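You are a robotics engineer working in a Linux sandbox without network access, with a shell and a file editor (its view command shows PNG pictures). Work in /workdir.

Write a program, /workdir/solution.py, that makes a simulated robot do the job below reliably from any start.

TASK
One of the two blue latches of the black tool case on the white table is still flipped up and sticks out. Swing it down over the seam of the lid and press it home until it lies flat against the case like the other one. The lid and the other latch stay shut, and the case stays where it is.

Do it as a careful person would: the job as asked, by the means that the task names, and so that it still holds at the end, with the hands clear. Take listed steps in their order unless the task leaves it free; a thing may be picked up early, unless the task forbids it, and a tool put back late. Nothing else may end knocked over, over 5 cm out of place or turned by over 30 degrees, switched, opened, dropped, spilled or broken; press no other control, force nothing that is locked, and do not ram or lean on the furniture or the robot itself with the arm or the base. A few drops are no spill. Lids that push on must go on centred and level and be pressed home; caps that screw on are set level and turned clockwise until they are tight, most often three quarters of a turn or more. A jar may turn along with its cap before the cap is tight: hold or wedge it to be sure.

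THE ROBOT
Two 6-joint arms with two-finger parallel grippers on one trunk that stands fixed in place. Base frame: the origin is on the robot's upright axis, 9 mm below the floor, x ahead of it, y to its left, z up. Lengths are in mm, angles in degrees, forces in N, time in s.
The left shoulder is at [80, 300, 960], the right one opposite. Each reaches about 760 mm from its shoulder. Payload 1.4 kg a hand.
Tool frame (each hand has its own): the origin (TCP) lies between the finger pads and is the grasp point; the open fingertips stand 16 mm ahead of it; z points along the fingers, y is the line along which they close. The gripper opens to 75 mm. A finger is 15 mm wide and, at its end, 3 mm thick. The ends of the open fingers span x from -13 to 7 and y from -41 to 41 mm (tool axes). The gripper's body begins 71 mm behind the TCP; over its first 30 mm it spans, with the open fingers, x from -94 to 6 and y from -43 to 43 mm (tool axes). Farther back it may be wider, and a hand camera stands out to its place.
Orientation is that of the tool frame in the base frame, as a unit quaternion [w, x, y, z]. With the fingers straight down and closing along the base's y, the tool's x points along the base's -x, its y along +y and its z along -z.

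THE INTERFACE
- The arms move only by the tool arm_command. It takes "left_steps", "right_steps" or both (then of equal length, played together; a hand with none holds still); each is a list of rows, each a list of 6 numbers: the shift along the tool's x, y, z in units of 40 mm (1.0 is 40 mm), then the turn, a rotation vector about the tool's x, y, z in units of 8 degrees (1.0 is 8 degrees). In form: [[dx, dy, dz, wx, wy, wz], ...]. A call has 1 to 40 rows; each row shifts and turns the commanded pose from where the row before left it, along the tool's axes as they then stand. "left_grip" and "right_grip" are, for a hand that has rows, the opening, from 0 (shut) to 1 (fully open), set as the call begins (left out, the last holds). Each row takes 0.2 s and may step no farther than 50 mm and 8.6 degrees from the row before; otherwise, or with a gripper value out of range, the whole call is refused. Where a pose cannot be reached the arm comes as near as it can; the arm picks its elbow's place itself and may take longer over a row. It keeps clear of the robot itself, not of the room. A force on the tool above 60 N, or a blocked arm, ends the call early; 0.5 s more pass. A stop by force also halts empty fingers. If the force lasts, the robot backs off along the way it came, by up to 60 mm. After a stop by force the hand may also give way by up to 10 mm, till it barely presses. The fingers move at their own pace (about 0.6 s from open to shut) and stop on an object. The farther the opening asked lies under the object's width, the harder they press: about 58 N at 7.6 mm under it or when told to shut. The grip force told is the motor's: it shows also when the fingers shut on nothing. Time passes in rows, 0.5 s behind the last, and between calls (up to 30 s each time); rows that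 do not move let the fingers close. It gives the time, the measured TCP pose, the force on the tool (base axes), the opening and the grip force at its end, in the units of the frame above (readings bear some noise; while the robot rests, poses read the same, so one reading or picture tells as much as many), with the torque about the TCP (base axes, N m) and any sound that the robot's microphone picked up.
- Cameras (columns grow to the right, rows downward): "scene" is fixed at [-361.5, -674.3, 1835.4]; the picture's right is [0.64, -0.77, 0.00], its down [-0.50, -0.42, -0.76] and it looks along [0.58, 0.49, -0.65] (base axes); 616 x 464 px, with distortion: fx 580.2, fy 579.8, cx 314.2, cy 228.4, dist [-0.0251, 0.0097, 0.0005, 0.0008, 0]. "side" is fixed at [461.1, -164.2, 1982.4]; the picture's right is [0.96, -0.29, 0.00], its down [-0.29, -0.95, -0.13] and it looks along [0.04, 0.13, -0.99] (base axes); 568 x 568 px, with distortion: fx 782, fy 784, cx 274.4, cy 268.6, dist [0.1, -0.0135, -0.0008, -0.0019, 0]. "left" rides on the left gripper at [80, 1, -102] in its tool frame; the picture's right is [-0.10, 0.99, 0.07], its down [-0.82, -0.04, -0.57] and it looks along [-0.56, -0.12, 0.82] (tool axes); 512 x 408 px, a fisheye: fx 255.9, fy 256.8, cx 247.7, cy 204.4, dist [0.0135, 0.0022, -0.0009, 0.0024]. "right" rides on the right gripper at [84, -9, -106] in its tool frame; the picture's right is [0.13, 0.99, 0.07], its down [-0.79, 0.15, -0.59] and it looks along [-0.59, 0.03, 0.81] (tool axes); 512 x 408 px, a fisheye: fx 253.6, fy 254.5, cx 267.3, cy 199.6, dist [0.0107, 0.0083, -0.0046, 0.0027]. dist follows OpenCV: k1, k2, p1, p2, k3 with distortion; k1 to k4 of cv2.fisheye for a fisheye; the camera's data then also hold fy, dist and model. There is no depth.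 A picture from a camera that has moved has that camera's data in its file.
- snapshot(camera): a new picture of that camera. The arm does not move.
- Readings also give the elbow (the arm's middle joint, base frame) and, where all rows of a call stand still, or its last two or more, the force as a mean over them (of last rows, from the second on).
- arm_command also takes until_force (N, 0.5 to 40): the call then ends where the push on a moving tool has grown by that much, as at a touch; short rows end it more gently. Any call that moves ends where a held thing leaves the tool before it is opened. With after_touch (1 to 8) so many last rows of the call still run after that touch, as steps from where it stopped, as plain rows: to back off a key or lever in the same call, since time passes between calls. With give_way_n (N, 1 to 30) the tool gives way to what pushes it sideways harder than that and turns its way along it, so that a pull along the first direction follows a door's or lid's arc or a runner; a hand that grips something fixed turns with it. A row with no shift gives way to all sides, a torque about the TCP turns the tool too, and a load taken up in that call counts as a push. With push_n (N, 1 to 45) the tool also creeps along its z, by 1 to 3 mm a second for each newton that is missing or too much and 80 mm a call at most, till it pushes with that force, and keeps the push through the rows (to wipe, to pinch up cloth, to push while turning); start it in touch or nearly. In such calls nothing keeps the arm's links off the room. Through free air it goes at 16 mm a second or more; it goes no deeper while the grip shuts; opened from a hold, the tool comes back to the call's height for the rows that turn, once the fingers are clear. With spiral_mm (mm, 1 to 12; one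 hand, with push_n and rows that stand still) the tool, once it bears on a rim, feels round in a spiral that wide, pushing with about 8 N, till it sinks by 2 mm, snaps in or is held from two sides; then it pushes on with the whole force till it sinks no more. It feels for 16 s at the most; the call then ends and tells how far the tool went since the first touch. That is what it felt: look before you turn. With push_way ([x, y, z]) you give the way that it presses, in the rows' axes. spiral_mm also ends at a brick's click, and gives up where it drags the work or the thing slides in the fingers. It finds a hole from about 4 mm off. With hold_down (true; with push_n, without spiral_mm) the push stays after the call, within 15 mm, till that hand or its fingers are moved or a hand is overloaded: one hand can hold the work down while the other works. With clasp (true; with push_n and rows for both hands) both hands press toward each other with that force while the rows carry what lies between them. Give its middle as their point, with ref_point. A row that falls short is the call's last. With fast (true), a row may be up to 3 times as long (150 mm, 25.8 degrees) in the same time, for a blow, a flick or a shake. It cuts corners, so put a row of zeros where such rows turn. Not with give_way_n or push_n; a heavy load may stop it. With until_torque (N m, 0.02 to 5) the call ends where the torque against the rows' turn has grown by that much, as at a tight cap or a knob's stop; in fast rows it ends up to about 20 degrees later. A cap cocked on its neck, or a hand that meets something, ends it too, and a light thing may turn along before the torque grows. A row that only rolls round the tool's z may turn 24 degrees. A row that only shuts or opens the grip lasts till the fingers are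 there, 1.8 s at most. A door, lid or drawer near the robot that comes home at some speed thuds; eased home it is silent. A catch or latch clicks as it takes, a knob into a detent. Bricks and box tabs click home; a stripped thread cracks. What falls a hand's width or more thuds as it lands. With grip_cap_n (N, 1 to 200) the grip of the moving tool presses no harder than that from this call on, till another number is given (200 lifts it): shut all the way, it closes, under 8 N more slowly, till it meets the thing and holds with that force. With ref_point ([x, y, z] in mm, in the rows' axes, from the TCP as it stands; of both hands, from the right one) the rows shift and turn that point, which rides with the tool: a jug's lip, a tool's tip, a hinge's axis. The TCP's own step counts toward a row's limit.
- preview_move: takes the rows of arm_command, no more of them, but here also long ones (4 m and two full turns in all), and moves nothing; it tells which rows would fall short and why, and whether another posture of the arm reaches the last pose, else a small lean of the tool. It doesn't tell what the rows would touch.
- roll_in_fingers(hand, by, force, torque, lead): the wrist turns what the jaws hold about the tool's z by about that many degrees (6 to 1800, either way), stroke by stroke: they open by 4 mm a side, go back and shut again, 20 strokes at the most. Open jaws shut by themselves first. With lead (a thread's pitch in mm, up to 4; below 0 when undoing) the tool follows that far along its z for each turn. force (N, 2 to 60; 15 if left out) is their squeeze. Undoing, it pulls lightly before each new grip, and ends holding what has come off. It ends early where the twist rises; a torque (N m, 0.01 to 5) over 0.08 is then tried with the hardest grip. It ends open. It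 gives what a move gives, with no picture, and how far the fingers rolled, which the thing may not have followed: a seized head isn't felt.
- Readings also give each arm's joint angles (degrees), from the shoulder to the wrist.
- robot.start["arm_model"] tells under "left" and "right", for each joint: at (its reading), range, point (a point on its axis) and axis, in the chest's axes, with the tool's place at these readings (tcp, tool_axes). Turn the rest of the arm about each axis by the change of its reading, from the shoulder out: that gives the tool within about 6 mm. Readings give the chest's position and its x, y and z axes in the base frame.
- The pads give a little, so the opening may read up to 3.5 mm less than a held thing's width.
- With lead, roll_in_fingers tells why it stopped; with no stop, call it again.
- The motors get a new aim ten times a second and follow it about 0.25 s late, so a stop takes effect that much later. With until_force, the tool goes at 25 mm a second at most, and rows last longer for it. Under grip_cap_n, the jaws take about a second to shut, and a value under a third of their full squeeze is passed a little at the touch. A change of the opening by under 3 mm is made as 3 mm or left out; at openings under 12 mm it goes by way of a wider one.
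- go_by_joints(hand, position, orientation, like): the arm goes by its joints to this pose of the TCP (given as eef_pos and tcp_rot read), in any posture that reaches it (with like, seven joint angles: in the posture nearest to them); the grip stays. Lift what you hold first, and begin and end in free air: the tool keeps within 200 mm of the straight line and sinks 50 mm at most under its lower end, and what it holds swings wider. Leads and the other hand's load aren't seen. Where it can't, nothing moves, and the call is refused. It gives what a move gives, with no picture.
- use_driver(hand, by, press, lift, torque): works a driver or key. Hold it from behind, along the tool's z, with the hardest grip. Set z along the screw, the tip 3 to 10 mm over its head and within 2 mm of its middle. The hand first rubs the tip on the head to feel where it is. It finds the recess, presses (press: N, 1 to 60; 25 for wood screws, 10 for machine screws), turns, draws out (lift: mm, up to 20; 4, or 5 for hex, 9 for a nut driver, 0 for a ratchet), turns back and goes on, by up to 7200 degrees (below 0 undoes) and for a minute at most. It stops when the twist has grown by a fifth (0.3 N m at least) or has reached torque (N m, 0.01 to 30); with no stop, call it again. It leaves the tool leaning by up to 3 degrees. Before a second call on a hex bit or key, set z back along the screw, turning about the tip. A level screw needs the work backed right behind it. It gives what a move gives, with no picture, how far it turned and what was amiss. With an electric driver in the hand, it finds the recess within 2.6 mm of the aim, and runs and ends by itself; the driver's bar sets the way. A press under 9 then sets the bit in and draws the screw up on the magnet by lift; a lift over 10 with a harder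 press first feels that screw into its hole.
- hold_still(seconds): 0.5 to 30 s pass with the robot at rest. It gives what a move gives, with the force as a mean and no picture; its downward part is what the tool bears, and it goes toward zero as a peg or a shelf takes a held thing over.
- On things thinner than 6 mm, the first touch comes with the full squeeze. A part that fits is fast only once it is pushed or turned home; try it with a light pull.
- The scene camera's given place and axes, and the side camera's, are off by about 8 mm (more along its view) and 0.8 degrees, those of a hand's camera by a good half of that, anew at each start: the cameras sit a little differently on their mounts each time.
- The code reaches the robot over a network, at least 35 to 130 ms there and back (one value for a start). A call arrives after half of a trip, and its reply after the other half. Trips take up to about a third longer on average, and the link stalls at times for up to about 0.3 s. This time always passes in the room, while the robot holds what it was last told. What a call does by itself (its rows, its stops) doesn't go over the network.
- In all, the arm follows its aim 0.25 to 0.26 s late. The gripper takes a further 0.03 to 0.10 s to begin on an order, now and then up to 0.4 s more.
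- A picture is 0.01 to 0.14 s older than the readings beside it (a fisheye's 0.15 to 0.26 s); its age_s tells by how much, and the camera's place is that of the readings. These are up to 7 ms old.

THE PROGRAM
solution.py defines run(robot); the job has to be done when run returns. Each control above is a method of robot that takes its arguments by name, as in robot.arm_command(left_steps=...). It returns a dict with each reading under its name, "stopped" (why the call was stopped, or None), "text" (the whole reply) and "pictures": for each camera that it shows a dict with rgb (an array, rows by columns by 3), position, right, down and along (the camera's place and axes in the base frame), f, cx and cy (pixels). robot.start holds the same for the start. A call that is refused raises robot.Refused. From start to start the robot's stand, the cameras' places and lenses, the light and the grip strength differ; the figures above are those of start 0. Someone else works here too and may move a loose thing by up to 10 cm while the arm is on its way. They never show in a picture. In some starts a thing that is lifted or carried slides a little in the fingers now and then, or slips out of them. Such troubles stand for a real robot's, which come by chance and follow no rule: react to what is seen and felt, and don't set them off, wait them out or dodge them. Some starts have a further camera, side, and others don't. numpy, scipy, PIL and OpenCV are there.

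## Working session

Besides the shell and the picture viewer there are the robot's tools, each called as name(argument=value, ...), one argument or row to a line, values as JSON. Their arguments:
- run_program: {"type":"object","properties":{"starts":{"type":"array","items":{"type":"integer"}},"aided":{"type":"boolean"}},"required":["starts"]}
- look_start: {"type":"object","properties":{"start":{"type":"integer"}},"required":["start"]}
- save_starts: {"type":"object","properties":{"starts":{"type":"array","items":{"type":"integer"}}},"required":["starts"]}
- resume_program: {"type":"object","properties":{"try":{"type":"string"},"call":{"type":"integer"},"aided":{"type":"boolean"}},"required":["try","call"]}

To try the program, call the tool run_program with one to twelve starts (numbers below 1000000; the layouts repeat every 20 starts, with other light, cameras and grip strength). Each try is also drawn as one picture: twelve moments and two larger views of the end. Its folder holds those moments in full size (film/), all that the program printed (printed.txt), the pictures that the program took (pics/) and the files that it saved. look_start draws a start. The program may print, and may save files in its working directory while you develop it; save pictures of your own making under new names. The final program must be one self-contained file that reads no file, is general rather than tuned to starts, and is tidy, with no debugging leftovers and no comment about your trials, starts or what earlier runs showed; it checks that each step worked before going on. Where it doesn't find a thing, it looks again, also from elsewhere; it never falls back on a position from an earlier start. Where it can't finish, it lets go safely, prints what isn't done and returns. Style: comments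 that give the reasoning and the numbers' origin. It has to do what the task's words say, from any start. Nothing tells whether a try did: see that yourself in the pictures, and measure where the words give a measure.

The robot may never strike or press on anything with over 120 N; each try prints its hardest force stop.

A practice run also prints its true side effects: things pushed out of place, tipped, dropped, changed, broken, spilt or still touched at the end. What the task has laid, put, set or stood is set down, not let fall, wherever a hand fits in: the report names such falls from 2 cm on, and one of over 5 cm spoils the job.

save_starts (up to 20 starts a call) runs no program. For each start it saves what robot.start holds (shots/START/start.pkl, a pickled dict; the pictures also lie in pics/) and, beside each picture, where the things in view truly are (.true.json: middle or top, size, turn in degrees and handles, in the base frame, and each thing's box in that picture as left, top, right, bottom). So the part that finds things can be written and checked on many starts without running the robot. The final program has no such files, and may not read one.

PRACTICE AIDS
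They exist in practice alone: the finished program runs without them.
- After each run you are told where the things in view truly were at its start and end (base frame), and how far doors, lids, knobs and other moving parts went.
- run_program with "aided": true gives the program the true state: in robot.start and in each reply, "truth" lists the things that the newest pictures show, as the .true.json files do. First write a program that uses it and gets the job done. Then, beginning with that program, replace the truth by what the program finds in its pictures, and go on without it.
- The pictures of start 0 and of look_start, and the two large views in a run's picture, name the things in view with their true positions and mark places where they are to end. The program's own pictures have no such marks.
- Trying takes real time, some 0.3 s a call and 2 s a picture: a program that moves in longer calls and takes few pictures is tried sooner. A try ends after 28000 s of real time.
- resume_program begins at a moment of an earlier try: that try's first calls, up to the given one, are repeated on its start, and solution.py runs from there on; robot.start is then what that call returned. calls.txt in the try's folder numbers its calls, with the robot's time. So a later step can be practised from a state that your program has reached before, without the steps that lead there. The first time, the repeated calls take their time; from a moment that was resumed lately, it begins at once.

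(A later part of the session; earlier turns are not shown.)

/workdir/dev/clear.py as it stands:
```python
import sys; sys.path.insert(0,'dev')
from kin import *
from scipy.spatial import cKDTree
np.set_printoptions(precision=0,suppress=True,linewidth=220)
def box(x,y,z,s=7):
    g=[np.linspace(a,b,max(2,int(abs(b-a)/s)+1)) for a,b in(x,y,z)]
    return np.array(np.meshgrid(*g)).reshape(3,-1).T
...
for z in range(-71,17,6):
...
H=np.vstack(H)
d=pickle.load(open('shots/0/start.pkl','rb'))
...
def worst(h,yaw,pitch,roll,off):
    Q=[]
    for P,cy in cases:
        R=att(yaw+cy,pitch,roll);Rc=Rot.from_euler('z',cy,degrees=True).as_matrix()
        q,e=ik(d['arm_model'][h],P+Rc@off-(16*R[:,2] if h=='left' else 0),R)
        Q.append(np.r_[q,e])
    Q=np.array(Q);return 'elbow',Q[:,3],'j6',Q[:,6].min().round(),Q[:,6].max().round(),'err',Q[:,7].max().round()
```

View /workdir/dev/z.png

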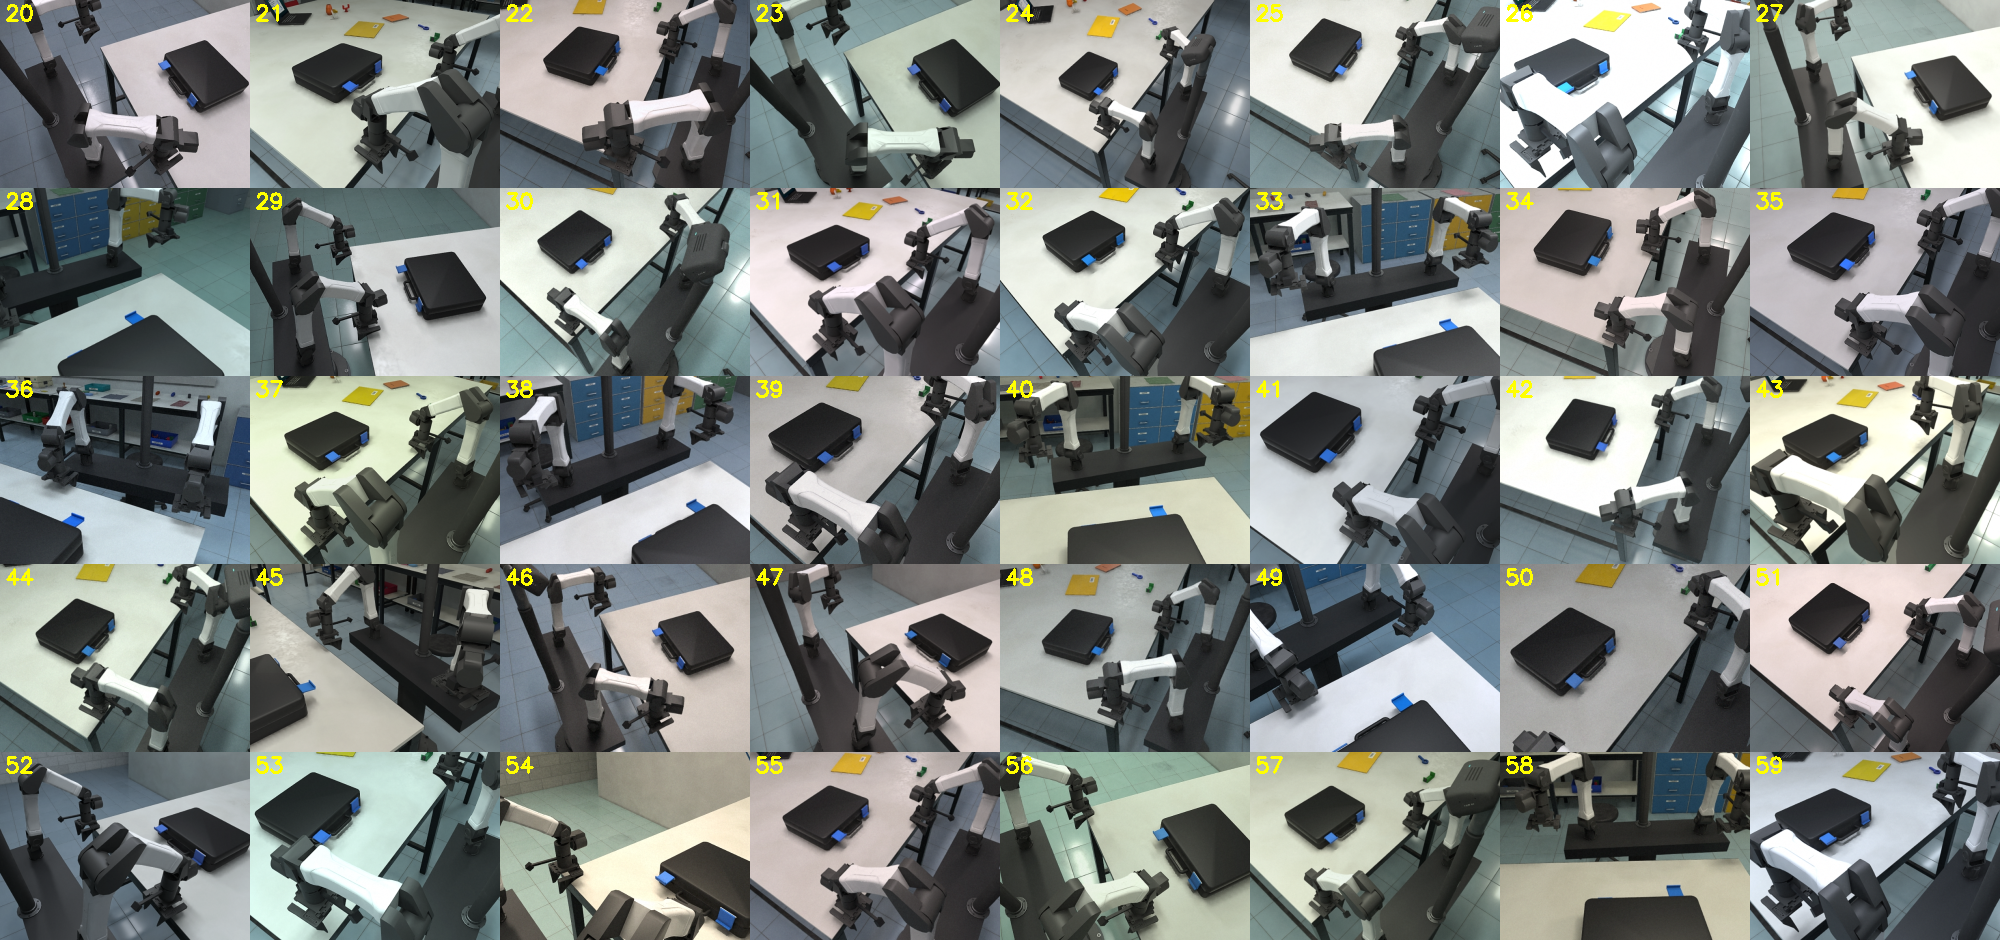

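```bash
cd /workdir; ls; ls dev runs; cat dev/lib.py; cat dev/kin.py; cat dev/tr.py dev/mont.py
```

```text
dev
pics
runs
shots
solution.py
start0
dev:
clear.py
clear2.py
clear3.py
dims.py
kin.py
lib.py
m_left.png
m_right.png
m_scene.png
m_side.png
mont.py
rect.py
stiff.py
tr.py
z.png
z2.png
zoom.py

runs:
002_start1
003_start1
003_start2
003_start5
003_start7
004_start1
004_start3
005_start1
005_start2
005_start3
005_start7
006_start1
006_start12
006_start13
006_start2
006_start3
006_start5
006_start8
006_start9
007_start13
007_start2
007_start3
007_start9
import pickle
import numpy as np
from scipy.spatial.transform import Rotation as Rot
np.set_printoptions(precision=1,suppress=True,linewidth=200)
LOG=[]
def att(yaw,pitch,roll):
    R0=np.diag([-1.,1,-1])
    return Rot.from_euler('z',yaw,degrees=True).as_matrix()@Rot.from_euler('y',-(90-pitch),degrees=True).as_matrix()@R0@Rot.from_euler('z',roll,degrees=True).as_matrix()
class Arm:
    def __init__(s,robot,h):
        s.robot=robot;s.h=h;s.take(robot.start);s.cp=s.p.copy();s.cR=s.R.copy();s.m=robot.start['arm_model'][h]
    def take(s,r):
        s.r=r;s.p=np.array(r[s.h+'_eef_pos']);s.R=Rot.from_quat(r[s.h+'_tcp_rot'],scalar_first=True).as_matrix();s.F=np.array(r[s.h+'_ft_force']);s.T=np.array(r[s.h+'_ft_torque']);s.q=np.array(r[s.h+'_joint angles'])
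    def fk(s,q):
        m=s.m;R=np.eye(3);t=np.zeros(3);P=[];A=[]
        for a,p,ax,qq in zip(m['at'],m['point'],m['axis'],q):
            p=np.array(p);P.append(R@p+t+[0,0,960]);A.append(R@ax)
            r=Rot.from_rotvec(np.radians(qq-a)*np.array(ax)).as_matrix()
            t=t+R@(p-r@p);R=R@r
        return R@np.array(m['tcp'])+t+[0,0,960],R@np.array(m['tool_axes']).T,np.array(P),np.array(A)
    def go(s,p,R,step=30,quiet=False,**kw):
        p0,R0=(s.cp,s.cR)
        rv=Rot.from_matrix(R0.T@R).as_rotvec()
        n=int(max(1,np.ceil(np.linalg.norm(p-p0)/step),np.ceil(np.degrees(np.linalg.norm(rv))/7)))
        rows=[]
        for i in range(n):
            Ri=R0@Rot.from_rotvec(rv*i/n).as_matrix()
            rows.append(list(Ri.T@(p-p0)/n/40)+list(np.degrees(rv)/n/8))
        r=s.robot.arm_command(**{s.h+'_steps':rows},**kw)
        s.cp=p.copy();s.cR=R.copy();s.take(r)
        LOG.append(dict(h=s.h,cp=s.cp,cR=s.cR,r=r))
        if not quiet: s.show()
        return r
    def show(s):
        r=s.r
        print(s.h[0],r['time_s'],'p',s.p,'err',s.p-s.cp,np.degrees(Rot.from_matrix(s.R@s.cR.T).as_rotvec()),'F',s.F,r['stopped'] or '',extra(r))
def extra(r):
    return [l for l in r['text'].split('\n') if not l.startswith(('left_','right_','chest','time','left joints','right joints'))] or ''
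K=np.array([80,80,80,80,10,10,10.])
def loaded(a,q,F):
    p,R,P,A=a.fk(q)
    tip=p+R@[-3,0,16]
    tau=np.einsum('ij,ij->i',A,np.cross(tip-P,F))/1000
    return a.fk(q+np.degrees(tau/K))[:2]
def ik(a,p,R,q):
    q=np.array(q,float)
    for i in range(60):
        pp,RR,P,A=a.fk(q)
        e=np.r_[p-pp,200*Rot.from_matrix(R@RR.T).as_rotvec()]
        if np.linalg.norm(e)<.05:break
        J=np.vstack([np.cross(A,pp-P).T,200*A.T])
        d=np.degrees(np.linalg.solve(J.T@J+25*np.eye(7),J.T@e))
        q+=d*min(1,15/np.abs(d).max())
    return q
import pickle,numpy as np
from scipy.spatial.transform import Rotation as Rot
from scipy.optimize import least_squares
def fk(m,q,pts=False):
    R=np.eye(3);t=np.zeros(3);P=[]
    for a,p,ax,qq in zip(m['at'],m['point'],m['axis'],q):
        p=np.array(p);P.append(R@p+t+[0,0,960])
        r=Rot.from_rotvec(np.radians(qq-a)*np.array(ax)).as_matrix()
        t=t+R@(p-r@p);R=R@r
    out=(R@np.array(m['tcp'])+t+[0,0,960],R@np.array(m['tool_axes']).T)
    return out+(P,) if pts else out
def ik(m,p,R,q0=None):
    idx=[0,1,3,4,5,6]
    lo=np.array(m['range'])[idx,0];hi=np.array(m['range'])[idx,1]
    def full(x):
        q=np.zeros(7);q[idx]=x;return q
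    def f(x):
        pp,RR=fk(m,full(x))
        return np.r_[pp-p,200*Rot.from_matrix(RR@R.T).as_rotvec()]
    x0=np.clip(np.array(q0 if q0 is not None else [0,30,0,60,20,90,0])[idx],lo+.1,hi-.1)
    r=least_squares(f,x0,bounds=(lo,hi))
    return full(r.x),np.linalg.norm(r.fun)
def att(yaw,pitch,roll):
    # pitch below horizontal
    R0=np.diag([-1.,1,-1])
    return Rot.from_euler('z',yaw,degrees=True).as_matrix()@Rot.from_euler('y',-(90-pitch),degrees=True).as_matrix()@R0@Rot.from_euler('z',roll,degrees=True).as_matrix()
if __name__=='__main__':
    np.set_printoptions(precision=0,suppress=True,linewidth=200)
    d=pickle.load(open('shots/0/start.pkl','rb'))
    m=d['arm_model']['left']
    for P in [(660,0,940),(590,130,940)]:
      for pitch in [20,30,40,50]:
        for yaw in [0,-15,-27]:
            for roll in [0,90,-90]:
                R=att(yaw,pitch,roll)
                p=np.array(P)-16*R[:,2]
                q,e=ik(m,p,R)
                print(P,pitch,yaw,roll,q,round(e,1),'cam',p+R@[80,0,-102]-P)
import json,glob,pickle,sys,numpy as np
def truth(s):
    T={}
    for f in glob.glob(f'/workdir/shots/{s}/pics/*.true.json'):
        for t in json.load(open(f))['things']:
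            T[t['name']]=t
    return T
if __name__=='__main__':
  for s in range(int(sys.argv[1]),int(sys.argv[2])):
    d=pickle.load(open(f'shots/{s}/start.pkl','rb'))
    print(s,list(d['pictures']),d['left_eef_pos'],d['right_eef_pos'],d['chest position'],[p['position'] for c,p in d['pictures'].items() if c in('scene','side')])
    for n,t in truth(s).items():
        print('   ',{k:v for k,v in t.items() if k not in('box','moves')})
import pickle,sys,numpy as np,cv2
def mont(ims,cols):
    h=max(i.shape[0] for i in ims);w=max(i.shape[1] for i in ims)
    rows=(len(ims)+cols-1)//cols
    M=np.zeros((rows*h,cols*w,3),np.uint8)
    for k,i in enumerate(ims):
        M[(k//cols)*h:(k//cols)*h+i.shape[0],(k%cols)*w:(k%cols)*w+i.shape[1]]=i
    return M
if __name__=='__main__':
  for cam in ['scene','side','left','right']:
    ims=[]
    for s in range(20):
        d=pickle.load(open(f'shots/{s}/start.pkl','rb'))
        if cam in d['pictures']:
            im=d['pictures'][cam]['rgb'][:,:,::-1].copy()
            im=cv2.resize(im,(400,int(400*im.shape[0]/im.shape[1])),interpolation=cv2.INTER_AREA)
            cv2.putText(im,str(s),(5,20),0,0.7,(0,255,255),2)
            ims.append(im)
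    cv2.imwrite(f'dev/m_{cam}.png',mont(ims,5))
```

```bash
cd /workdir; cat solution.py | sed -n '/^def run/,$p'; cat dev/clear3.py; cat shots/0/pics/*scene*.true.json | head -120
```

```text
def run(robot):
    T=[t for t in robot.start['truth'] if 'left' in t['name']][0]
    P=np.array(T['pivot']);ax=np.array(T['axis']);ax/=np.linalg.norm(ax)
    n=np.cross([0,0,1],ax);up=np.array([0,0,1.])
    yaw=np.degrees(np.arctan2(-n[1],-n[0]))
    a=Arm(robot,'left');b=Arm(robot,'right')
    S=[]
    def snap(c,tag):
        r=robot.snapshot(camera=c);S.append((tag,r,a.r))
    def tr(r):
        t=[t for t in r['truth'] if 'left' in t['name']]
        return (t[0]['now'],float(round(-(t[0]['pivot']-P)@n,1))) if t else (99,0)
    p=a.p.copy();p[2]=1020;p[0]-=10
    a.go(p,a.R,quiet=True,left_grip=0)
    R=att(yaw-2,41,-90)
    tip=lambda o,z,u=0:P+o*n+z*up+u*ax-R@[-3,0,16]
    a.go(tip(120,90,30),R,quiet=True)
    a.go(tip(36,40),R,quiet=True)
    for th in [80,50,20]:
        t=np.radians(th)
        a.go(tip(32*np.sin(t)+8*np.cos(t),-32*np.cos(t)+8*np.sin(t)-4),R,step=6,quiet=True)
    a.go(tip(11,-32),R,step=3,quiet=True)
    def rel(): 
        d=a.p+a.R@[-3,0,16]-P
        return np.array([d@n,d@ax,d[2],np.degrees(np.arcsin(-a.R[2,2]))])
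    print('down',rel(),tr(a.r))
    a.go(tip(25,20),R,quiet=True)
    a.go(tip(10,25),R,step=5,quiet=True,left_grip=1);snap('left','open')
    a.go(tip(-10,0),R,step=5,quiet=True);snap('left','open2')
    a.go(tip(-18,-16),R,step=5,quiet=True)
    print('set',rel(),tr(a.r))
    for f,d in [(2,4),(3,8),(5,14)]:
        o,u,z,_=rel()
        qa=ik(a,tip(o,z),R,a.q)
        r=a.go(*loaded(a,qa,-f*n-d*up),step=5,quiet=True)
        print(f,d,rel(),a.F,tr(r),r.get('heard',''),r['stopped'] or '')
    snap('left','seat')
    for g in [10,20,30,40,200]:
        r=robot.arm_command(left_steps=[[0]*6]*3,left_grip=0.6,grip_cap_n=g);a.take(r)
        print('g',g,r['left_width'],r['left_grip_force'],rel(),a.F,tr(r),r.get('heard',''),r['stopped'] or '')
        snap('left','g%d'%g)
        if r.get('heard') or r['left_width']<50: break
    snap('scene','press')
    if not r['stopped']:
        a.go(*loaded(a,qa,0*up),step=15,quiet=True)
        a.go(tip(40,40,20),R,quiet=True,left_grip=1)
    pickle.dump((LOG,robot.start['arm_model'],S),open('log.pkl','wb'))
import sys; sys.path.insert(0,'dev')
from clear import *
def ratt(yaw,pitch,sg):
    z=att(yaw,pitch,0)[:,2];y=np.cross(z,[0,sg,0]);y/=np.linalg.norm(y);return np.c_[np.cross(y,z),y,z]
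def dbox(A,lo,hi): return np.linalg.norm(np.maximum(0,np.maximum(np.array(lo)-A,A-np.array(hi))),axis=1).min()
far=H[:,2]<-40
rights=[(ry,rp,sg,ug) for sg in(1,-1) for ug in(-88,) for ry in (15,22,30) for rp in(24,30,36,42)]
RR=[]
for ry,rp,sg,ug in rights:
    B=(H@ratt(ry,rp,sg).T+[-25,ug,-45])[far]
    RR.append((cKDTree(B),B[:,2].min()+75,min(dbox(B,(-33,-186,-51),(3,-140,-39)),dbox(B,(-16,-265,-53),(3,-215,2)),dbox(B,(3,-305,-75),(300,65,14)))))
out=[]
for ly in(-20,-28,-36,-44):
  for lp in(24,28,32,36):
    for lr in(-90,-75,-60,-45,-30,0,30,45,60,90):
        R=att(ly,lp,lr);A=((H-[0,0,16])@R.T+[-7,-6,-45])[far]
        low=A[:,2].min()+75;cs=dbox(A,(3,-305,-75),(300,65,14))
        if min(low,cs)<15: continue
        w=worst('left',ly,lp,lr,[-7,-5,-45])
        if w[1].min()<42: continue
        for r,(t,l2,c2) in zip(rights,RR):
            if min(l2,c2)<14: continue
            g=t.query(A,distance_upper_bound=70)[0].min()
            out.append((min(g*.7,low,cs,l2,c2),r,(ly,lp,lr),np.array([g,low,cs,l2,c2,w[1].min()])))
out.sort(key=lambda o:-o[0])
for o in out[:40]: print(round(o[0]),*o[1:])
{"time_s": 0.0, "things": [{"name": "tool case left latch", "centre": [608.0, -82.0, 982.0], "handles": [[590.0, -80.0, 983.0]], "moves": "turns", "axis": [0.11, 0.99, 0.0], "pivot": [635.0, -85.0, 984.0], "now": 80.0, "shut_open": [0.0, 80.0], "box": [365, 187, 395, 208]}, {"name": "tool case right latch", "centre": [604.0, -323.0, 957.0], "handles": [[600.0, -323.0, 940.0]], "moves": "turns", "axis": [0.11, 0.99, 0.0], "pivot": [607.0, -323.0, 984.0], "now": -0.0, "shut_open": [0.0, 80.0]}]}
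```

View /workdir/start0/pics/000_scene.png

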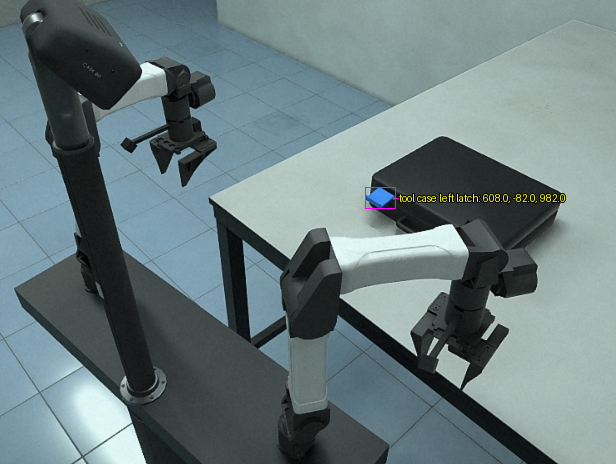

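```bash
cd /workdir; cat dev/clear.py; cat dev/dims.py | head -80; python -c "
import pickle
d=pickle.load(open('shots/0/start.pkl','rb'))
print(d.keys()); print(d['arm_model']); 
for c,p in d['pictures'].items(): print(c,{k:v for k,v in p.items() if k!='rgb'})
"
```

```text
import sys; sys.path.insert(0,'dev')
from kin import *
from scipy.spatial import cKDTree
np.set_printoptions(precision=0,suppress=True,linewidth=220)
def box(x,y,z,s=7):
    g=[np.linspace(a,b,max(2,int(abs(b-a)/s)+1)) for a,b in(x,y,z)]
    return np.array(np.meshgrid(*g)).reshape(3,-1).T
H=[box((-94,6),(-43,43),(-101,-71)),box((-76,-12),(-32,32),(-260,-101)),box((72,104),(-15,15),(-128,-97)),box((-10,80),(-6,6),(-125,-105))]
for z in range(-71,17,6):
    t=(16-z)/87;H.append(box((-5-40*t-49*t**3,6),(-3-25*t,3+25*t),(z,z+1)))
H=np.vstack(H)
d=pickle.load(open('shots/0/start.pkl','rb'))
cases=[((650,6,971),-4),((635,-85,984),-6.3),((593,-89,966),-6.3),((614,126,970),6),((634,107,980),4)]
def worst(h,yaw,pitch,roll,off):
    Q=[]
    for P,cy in cases:
        R=att(yaw+cy,pitch,roll);Rc=Rot.from_euler('z',cy,degrees=True).as_matrix()
        q,e=ik(d['arm_model'][h],P+Rc@off-(16*R[:,2] if h=='left' else 0),R)
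        Q.append(np.r_[q,e])
    Q=np.array(Q);return 'elbow',Q[:,3],'j6',Q[:,6].min().round(),Q[:,6].max().round(),'err',Q[:,7].max().round()
import sys; sys.path.insert(0,'dev')
import pickle,json,numpy as np,cv2
from scipy.optimize import least_squares
from mont import mont
np.set_printoptions(precision=2,suppress=True,linewidth=220)
def project(c,X):
    Y=(X-c['position'])@np.array([c['right'],c['down'],c['along']]).T
    Km=np.array([[c['f'],0,c['cx']],[0,c['fy'],c['cy']],[0,0,1]])
    if c['model']=='fisheye':
        return cv2.fisheye.projectPoints(Y[None],np.zeros(3),np.zeros(3),Km,np.array(c['dist']))[0][0]
    return cv2.projectPoints(Y,np.zeros(3),np.zeros(3),Km,np.array(c['dist']))[0][:,0]
def boxes(P,yaw,th,D):
    w,s0,L,h0,h1,lt,lh=D
    n=-np.array([np.cos(yaw),np.sin(yaw),0]);u=np.array([-np.sin(yaw),np.cos(yaw),0]);up=np.array([0,0,1])
    sd=np.sin(th)*n-np.cos(th)*up;hd=np.cos(th)*n+np.sin(th)*up
    return [np.array([P+a*u+s*sd+h*hd for a in(-w/2,w/2) for s in S for h in H]) for S,H in [((s0,L),(h0,h1)),((L-lt,L),(h0,lh))]]
def sdist(poly,pts):
    h=poly[cv2.convexHull(poly.astype(np.float32),returnPoints=False)[:,0]]
    e=np.roll(h,-1,0)-h;nn=np.c_[e[:,1],-e[:,0]];nn/=np.linalg.norm(nn,axis=1)[:,None]
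    return ((pts[:,None]-h[None])*nn[None]).sum(2).max(1)
obs=[]
for s in range(20):
    d=pickle.load(open(f'shots/{s}/start.pkl','rb'))
    for cam in['scene','side']:
        c=d['pictures'][cam]
        for t in json.load(open(f'shots/{s}/pics/000_{cam}.true.json'))['things']:
            if 'box' not in t: continue
            P=np.array(t['pivot']);ax=t['axis'];yaw=np.arctan2(-ax[0],ax[1])
            if (c['position']-P)@[np.cos(yaw),np.sin(yaw),0]>-60: continue
            b=t['box']
            if min(b)<8 or b[2]>c['rgb'].shape[1]-8 or b[3]>c['rgb'].shape[0]-8: continue
            im=c['rgb'][b[1]-7:b[3]+7,b[0]-7:b[2]+7].astype(np.float32)
            bl=im[...,2]-im[...,0]
            bl=cv2.resize(bl,None,fx=4,fy=4,interpolation=cv2.INTER_CUBIC)
            bg=np.median(bl[0]);hi=np.percentile(bl[bl>bg+0.5*(bl.max()-bg)],30)
            m=(bl>(bg+hi)/2).astype(np.uint8)
            ct=max(cv2.findContours(m,0,1)[0],key=len)[::4,0]
            pts=(ct+.5)/4-.5+[b[0]-7,b[1]-7]
            obs.append((c,P,yaw,np.radians(t['now']),pts,s,cam))
print(len(obs))
def res1(o,D,sh):
    c,P,yaw,th,pts=o[:5]
    return np.min([sdist(project(c,B)+sh[:2],pts) for B in boxes(P,yaw+sh[2]/57,th,D)],0)
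D0=np.array([48,0,54,1,5,4,14.])
sh=[np.r_[o[4].mean(0)-np.vstack([project(o[0],B) for B in boxes(*o[1:4],D0)][:1]).mean(0),0] for o in obs]
D=D0
for it in range(12):
    sh=[least_squares(lambda x:np.r_[res1(o,D,x),x[2]],s0,loss='soft_l1').x for o,s0 in zip(obs,sh)]
    D=least_squares(lambda D:np.r_[np.concatenate([res1(o,D,x) for o,x in zip(obs,sh)]),10*((D[1]+D[2])/2-26.6),10*((D[3]+D[4])/2-3.1)],D,loss='soft_l1',f_scale=.5).x
print(D)
print(np.array([res1(o,D,x).std() for o,x in zip(obs,sh)]))
print(np.array(sh).std(0))
dict_keys(['stopped', 'text', 'time_s', 'left_eef_pos', 'left_tcp_rot', 'left_ft_force', 'left_ft_torque', 'left_width', 'left_grip_force', 'left_joint angles', 'left_elbow', 'right_eef_pos', 'right_tcp_rot', 'right_ft_force', 'right_ft_torque', 'right_width', 'right_grip_force', 'right_joint angles', 'right_elbow', 'chest position', 'chest axes', 'pictures', 'arm_model'])
{'left': {'at': [-0.1, 4.78, 0.0, 87.46, 87.75, 89.95, -0.25], 'range': [[-148.0, 173.0], [-88.0, 118.0], [0.0, 0.0], [2.0, 175.0], [-88.0, 88.0], [2.0, 178.0], [-118.0, 118.0]], 'point': [[60.0, 300.0, -40.9], [80.0, 300.0, 0.0], [80.0, 300.0, 0.0], [102.0, 300.0, 263.1], [349.2, 300.5, 313.5], [388.7, 300.6, 239.5], [349.2, 300.5, 204.2]], 'axis': [[0.0, 0.0, -1.0], [-0.0017, 1.0, 0.0], [0.0, 0.0, 0.0], [-0.0017, 1.0, 0.0], [-0.0017, 1.0, 0.0], [1.0, 0.0017, 0.0002], [-0.0002, 0.0009, 1.0]], 'slides': [False, False, False, False, False, False, False], 'tcp': [305.2, 300.5, 73.2], 'tool_axes': [[-1.0, 0.0027, -0.0002], [0.0027, 1.0, -0.0009], [0.0002, -0.0009, -1.0]]}, 'right': {'at': [-36.19, 1.42, 0.0, 90.91, 87.73, 89.66, -35.79], 'range': [[-148.0, 173.0], [-88.0, 118.0], [0.0, 0.0], [2.0, 175.0], [-88.0, 88.0], [2.0, 178.0], [-118.0, 118.0]], 'point': [[60.0, -300.0, -40.9],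 [76.2, -311.8, 0.0], [76.2, -311.8, 0.0], [81.4, -315.6, 263.9], [281.0, -461.6, 313.9], [312.8, -484.9, 239.9], [281.0, -461.4, 204.6]], 'axis': [[0.0, 0.0, 1.0], [0.5905, 0.807, 0.0], [0.0, 0.0, 0.0], [0.5905, 0.807, 0.0], [0.5905, 0.807, 0.0], [-0.807, 0.5905, 0.001], [0.0027, 0.0054, -1.0]], 'slides': [False, False, False, False, False, False, False], 'tcp': [237.3, -460.4, 73.5], 'tool_axes': [[-1.0, 0.007, -0.0026], [0.007, 1.0, 0.0054], [0.0027, 0.0054, -1.0]]}}
scene {'position': array([-361.5, -674.3, 1835.4]), 'right': array([ 0.6429, -0.766 ,  0.    ]), 'down': array([-0.4957, -0.416 , -0.7624]), 'along': array([ 0.584 ,  0.4901, -0.6471]), 'f': 580.2, 'cx': 314.2, 'cy': 228.4, 'fy': 579.8, 'dist': array([-0.0251,  0.0097,  0.0005,  0.0008,  0.    ]), 'model': 'radial', 'age_s': 0.026}
right {'position': array([ 153.9, -469.4, 1138.7]), 'right': array([-0.1273,  0.99  , -0.0609]), 'down': array([0.7934, 0.1385, 0.5928]), 'along': array([ 0.5954,  0.0272, -0.803 ]), 'f': 253.6, 'cx': 267.3, 'cy': 199.6, 'fy': 254.5, 'dist': array([ 0.0107,  0.0083, -0.0046,  0.0027]), 'model': 'fisheye', 'age_s': 0.232}
left {'position': array([ 225.5,  301.2, 1134.4]), 'right': array([ 0.1049,  0.9917, -0.0748]), 'down': array([ 0.8229, -0.0443,  0.5664]), 'along': array([ 0.5584, -0.1209, -0.8207]), 'f': 255.9, 'cx': 247.7, 'cy': 204.4, 'fy': 256.8, 'dist': array([ 0.0135,  0.0022, -0.0009,  0.0024]), 'model': 'fisheye', 'age_s': 0.181}
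side {'position': array([ 461.1, -164.2, 1982.4]), 'right': array([ 0.9568, -0.2909,  0.    ]), 'down': array([-0.2883, -0.9482, -0.1332]), 'along': array([ 0.0388,  0.1275, -0.9911]), 'f': 782.0, 'cx': 274.4, 'cy': 268.6, 'fy': 784.0, 'dist': array([ 0.1   , -0.0135, -0.0008, -0.0019,  0.    ]), 'model': 'radial', 'age_s': 0.032}
```

```bash
cd /workdir; cat > dev/lib2.py <<'EOF'
import pickle
import numpy as np
from scipy.spatial.transform import Rotation as Rot
np.set_printoptions(precision=1,suppress=True,linewidth=220)
LOG=[]
UP=np.array([0,0,1.])
def att(yaw,pitch,roll):
    R0=np.diag([-1.,1,-1])
    return Rot.from_euler('z',yaw,degrees=True).as_matrix()@Rot.from_euler('y',-(90-pitch),degrees=True).as_matrix()@R0@Rot.from_euler('z',roll,degrees=True).as_matrix()
def ratt(yaw,pitch,sg):
    z=att(yaw,pitch,0)[:,2];y=np.cross(z,[0,sg,0]);y/=np.linalg.norm(y);return np.c_[np.cross(y,z),y,z]
K=np.array([80,80,80,80,10,10,10.])
class Arm:
    def __init__(s,robot,h):
        s.robot=robot;s.h=h;s.take(robot.start);s.cp=s.p.copy();s.cR=s.R.copy();s.m=robot.start['arm_model'][h]
    def take(s,r):
        s.r=r;s.p=np.array(r[s.h+'_eef_pos']);s.R=Rot.from_quat(r[s.h+'_tcp_rot'],scalar_first=True).as_matrix();s.F=np.array(r[s.h+'_ft_force']);s.T=np.array(r[s.h+'_ft_torque']);s.q=np.array(r[s.h+'_joint angles']);s.w=r[s.h+'_width']
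    def fk(s,q):
        m=s.m;R=np.eye(3);t=np.zeros(3);P=[];A=[]
        for a,p,ax,qq in zip(m['at'],m['point'],m['axis'],q):
            p=np.array(p);P.append(R@p+t+[0,0,960]);A.append(R@ax)
            r=Rot.from_rotvec(np.radians(qq-a)*np.array(ax)).as_matrix()
            t=t+R@(p-r@p);R=R@r
        return R@np.array(m['tcp'])+t+[0,0,960],R@np.array(m['tool_axes']).T,np.array(P),np.array(A)
    def ik(a,p,R,q):
        q=np.array(q,float)
        for i in range(60):
            pp,RR,P,A=a.fk(q)
            e=np.r_[p-pp,200*Rot.from_matrix(R@RR.T).as_rotvec()]
            if np.linalg.norm(e)<.05:break
            J=np.vstack([np.cross(A,pp-P).T,200*A.T])
            d=np.degrees(np.linalg.solve(J.T@J+25*np.eye(7),J.T@e))
            q+=d*min(1,15/np.abs(d).max())
        return q
    def loaded(a,q,F,at=(-3,0,16)):
        p,R,P,A=a.fk(q)
        tip=p+R@at
        tau=np.einsum('ij,ij->i',A,np.cross(tip-P,F))/1000
        return a.fk(q+np.degrees(tau/K))[:2]
def extra(r):
    return [l for l in r['text'].split('\n') if not l.startswith(('left_','right_','chest','time','left joints','right joints'))] or ''
class Rig:
    def __init__(s,robot):
        s.robot=robot;s.A={h:Arm(robot,h) for h in('left','right')};s.r=robot.start;s.S=[]
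    def go(s,step=30,turn=7,left=None,right=None,**kw):
        G={h:g for h,g in(('left',left),('right',right)) if g is not None}
        n=1
        for h,(p,R) in G.items():
            a=s.A[h]
            n=int(max(n,np.ceil(np.linalg.norm(p-a.cp)/step),np.ceil(np.degrees(Rot.from_matrix(a.cR.T@R).magnitude())/turn)))
        n=min(n,40)
        for h,(p,R) in G.items():
            a=s.A[h];rv=Rot.from_matrix(a.cR.T@R).as_rotvec()
            kw[h+'_steps']=[list((a.cR@Rot.from_rotvec(rv*i/n).as_matrix()).T@(p-a.cp)/n/40)+list(np.degrees(rv)/n/8) for i in range(n)]
            a.cp=p.copy();a.cR=R.copy()
        r=s.r=s.robot.arm_command(**kw)
        for a in s.A.values():
            a.take(r)
            if r['stopped']: a.cp=a.p.copy();a.cR=a.R.copy()
        LOG.append(dict(c={h:(a.cp,a.cR) for h,a in s.A.items()},r=r))
        if extra(r): print('   !!',extra(r))
        return r
    def snap(s,c,tag):
        r=s.robot.snapshot(camera=c);s.S.append((tag,c,r,s.r));return r['pictures'][c]
    def save(s):
        pickle.dump((LOG,s.robot.start,s.S),open('log.pkl','wb'))
EOF
cat dev/lib2.py > solution.py; cat >> solution.py <<'EOF'
def run(robot):
    T=[t for t in robot.start['truth'] if 'left' in t['name']][0]
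    P=np.array(T['pivot']);ax=np.array(T['axis']);ax/=np.linalg.norm(ax)
    n=np.cross([0,0,1],ax);up=UP
    yaw=np.degrees(np.arctan2(-n[1],-n[0]));Rc=Rot.from_euler('z',yaw,degrees=True).as_matrix()
    g=Rig(robot);a=g.A['left'];b=g.A['right']
    def tr():
        t=[t for t in g.r['truth'] if 'left' in t['name']]
        return np.r_[t[0]['now'],-(t[0]['pivot']-P)@n,(t[0]['pivot']-P)@ax] if t else (99,0)
    def lift(a):
        p=a.p.copy();p[2]=1020;p[0]-=10;return p,a.R
    g.go(left=lift(a),right=lift(b),left_grip=0,right_grip=.55)
    RL=att(yaw-28,30,-52);RR=Rc@ratt(18,34,1)
    tip=lambda o,z,u=-6:(P+o*n+z*up+u*ax-RL@[-3,0,16],RL)
    bar=lambda back,z=0:(P+26*n-87*ax+(z-45)*up-back*RR[:,2],RR)
    def rel(a,at=(-3,0,16)):
        d=a.p+a.R@at-P
        return np.array([d@n,d@ax,d[2],np.degrees(np.arcsin(-a.R[2,2]))])
    def show(*t): print(*t,'L',rel(a),a.F,'R',rel(b,(0,0,0)),b.F,b.w,'tr',tr())
    g.go(left=tip(150,100,80),right=bar(160,40));show('far')
    g.snap('left','far');g.snap('right','far')
    g.go(left=tip(90,50,30),right=bar(70,12));show('mid')
    g.snap('left','mid');g.snap('right','mid')
    g.go(right=bar(30,8),step=10);show('near');g.snap('right','near')
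    g.go(right=bar(-2,5),step=8);show('in');g.snap('right','in')
    g.go(right=bar(-2,3),step=.4,right_grip=0);show('grip');g.snap('right','grip')
    g.go(left=tip(36,35));show('over');g.snap('left','over')
    for th in [80,50,20]:
        t=np.radians(th)
        g.go(left=tip(32*np.sin(t)+8*np.cos(t),-32*np.cos(t)+8*np.sin(t)-4),step=6)
    g.go(left=tip(9,-33),step=3);show('down');g.snap('left','down');g.snap('right','down');g.snap('scene','down')
    qb=b.q.copy()
    for f,d in [(2,4),(6,6),(10,8),(14,9),(18,10),(22,11),(26,12),(30,12),(35,12),(40,12)]:
        o,u,z,_=rel(a)
        qa=a.ik(*tip(o,z),a.q)
        r=g.go(left=a.loaded(qa,-f*n-d*up),right=b.loaded(qb,max(0,f-3)*n-3*up,(0,0,0)),step=8,turn=2)
        show(f,d)
        if r.get('heard') or r['stopped'] or tr()[1]>25: break
    g.snap('left','press');g.snap('right','press');g.snap('scene','press')
    if not r['stopped']:
        g.go(left=a.fk(qa)[:2],right=b.fk(qb)[:2],step=20,turn=4)
    show('unload')
    g.go(left=tip(60,-10,15),right=(b.cp,b.cR),right_grip=.5,step=10)
    g.go(left=tip(150,100,80),right=bar(140,10));show('away')
    g.snap('left','away');g.snap('right','away')
    g.save()
EOF
```

```text
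(no output)
```

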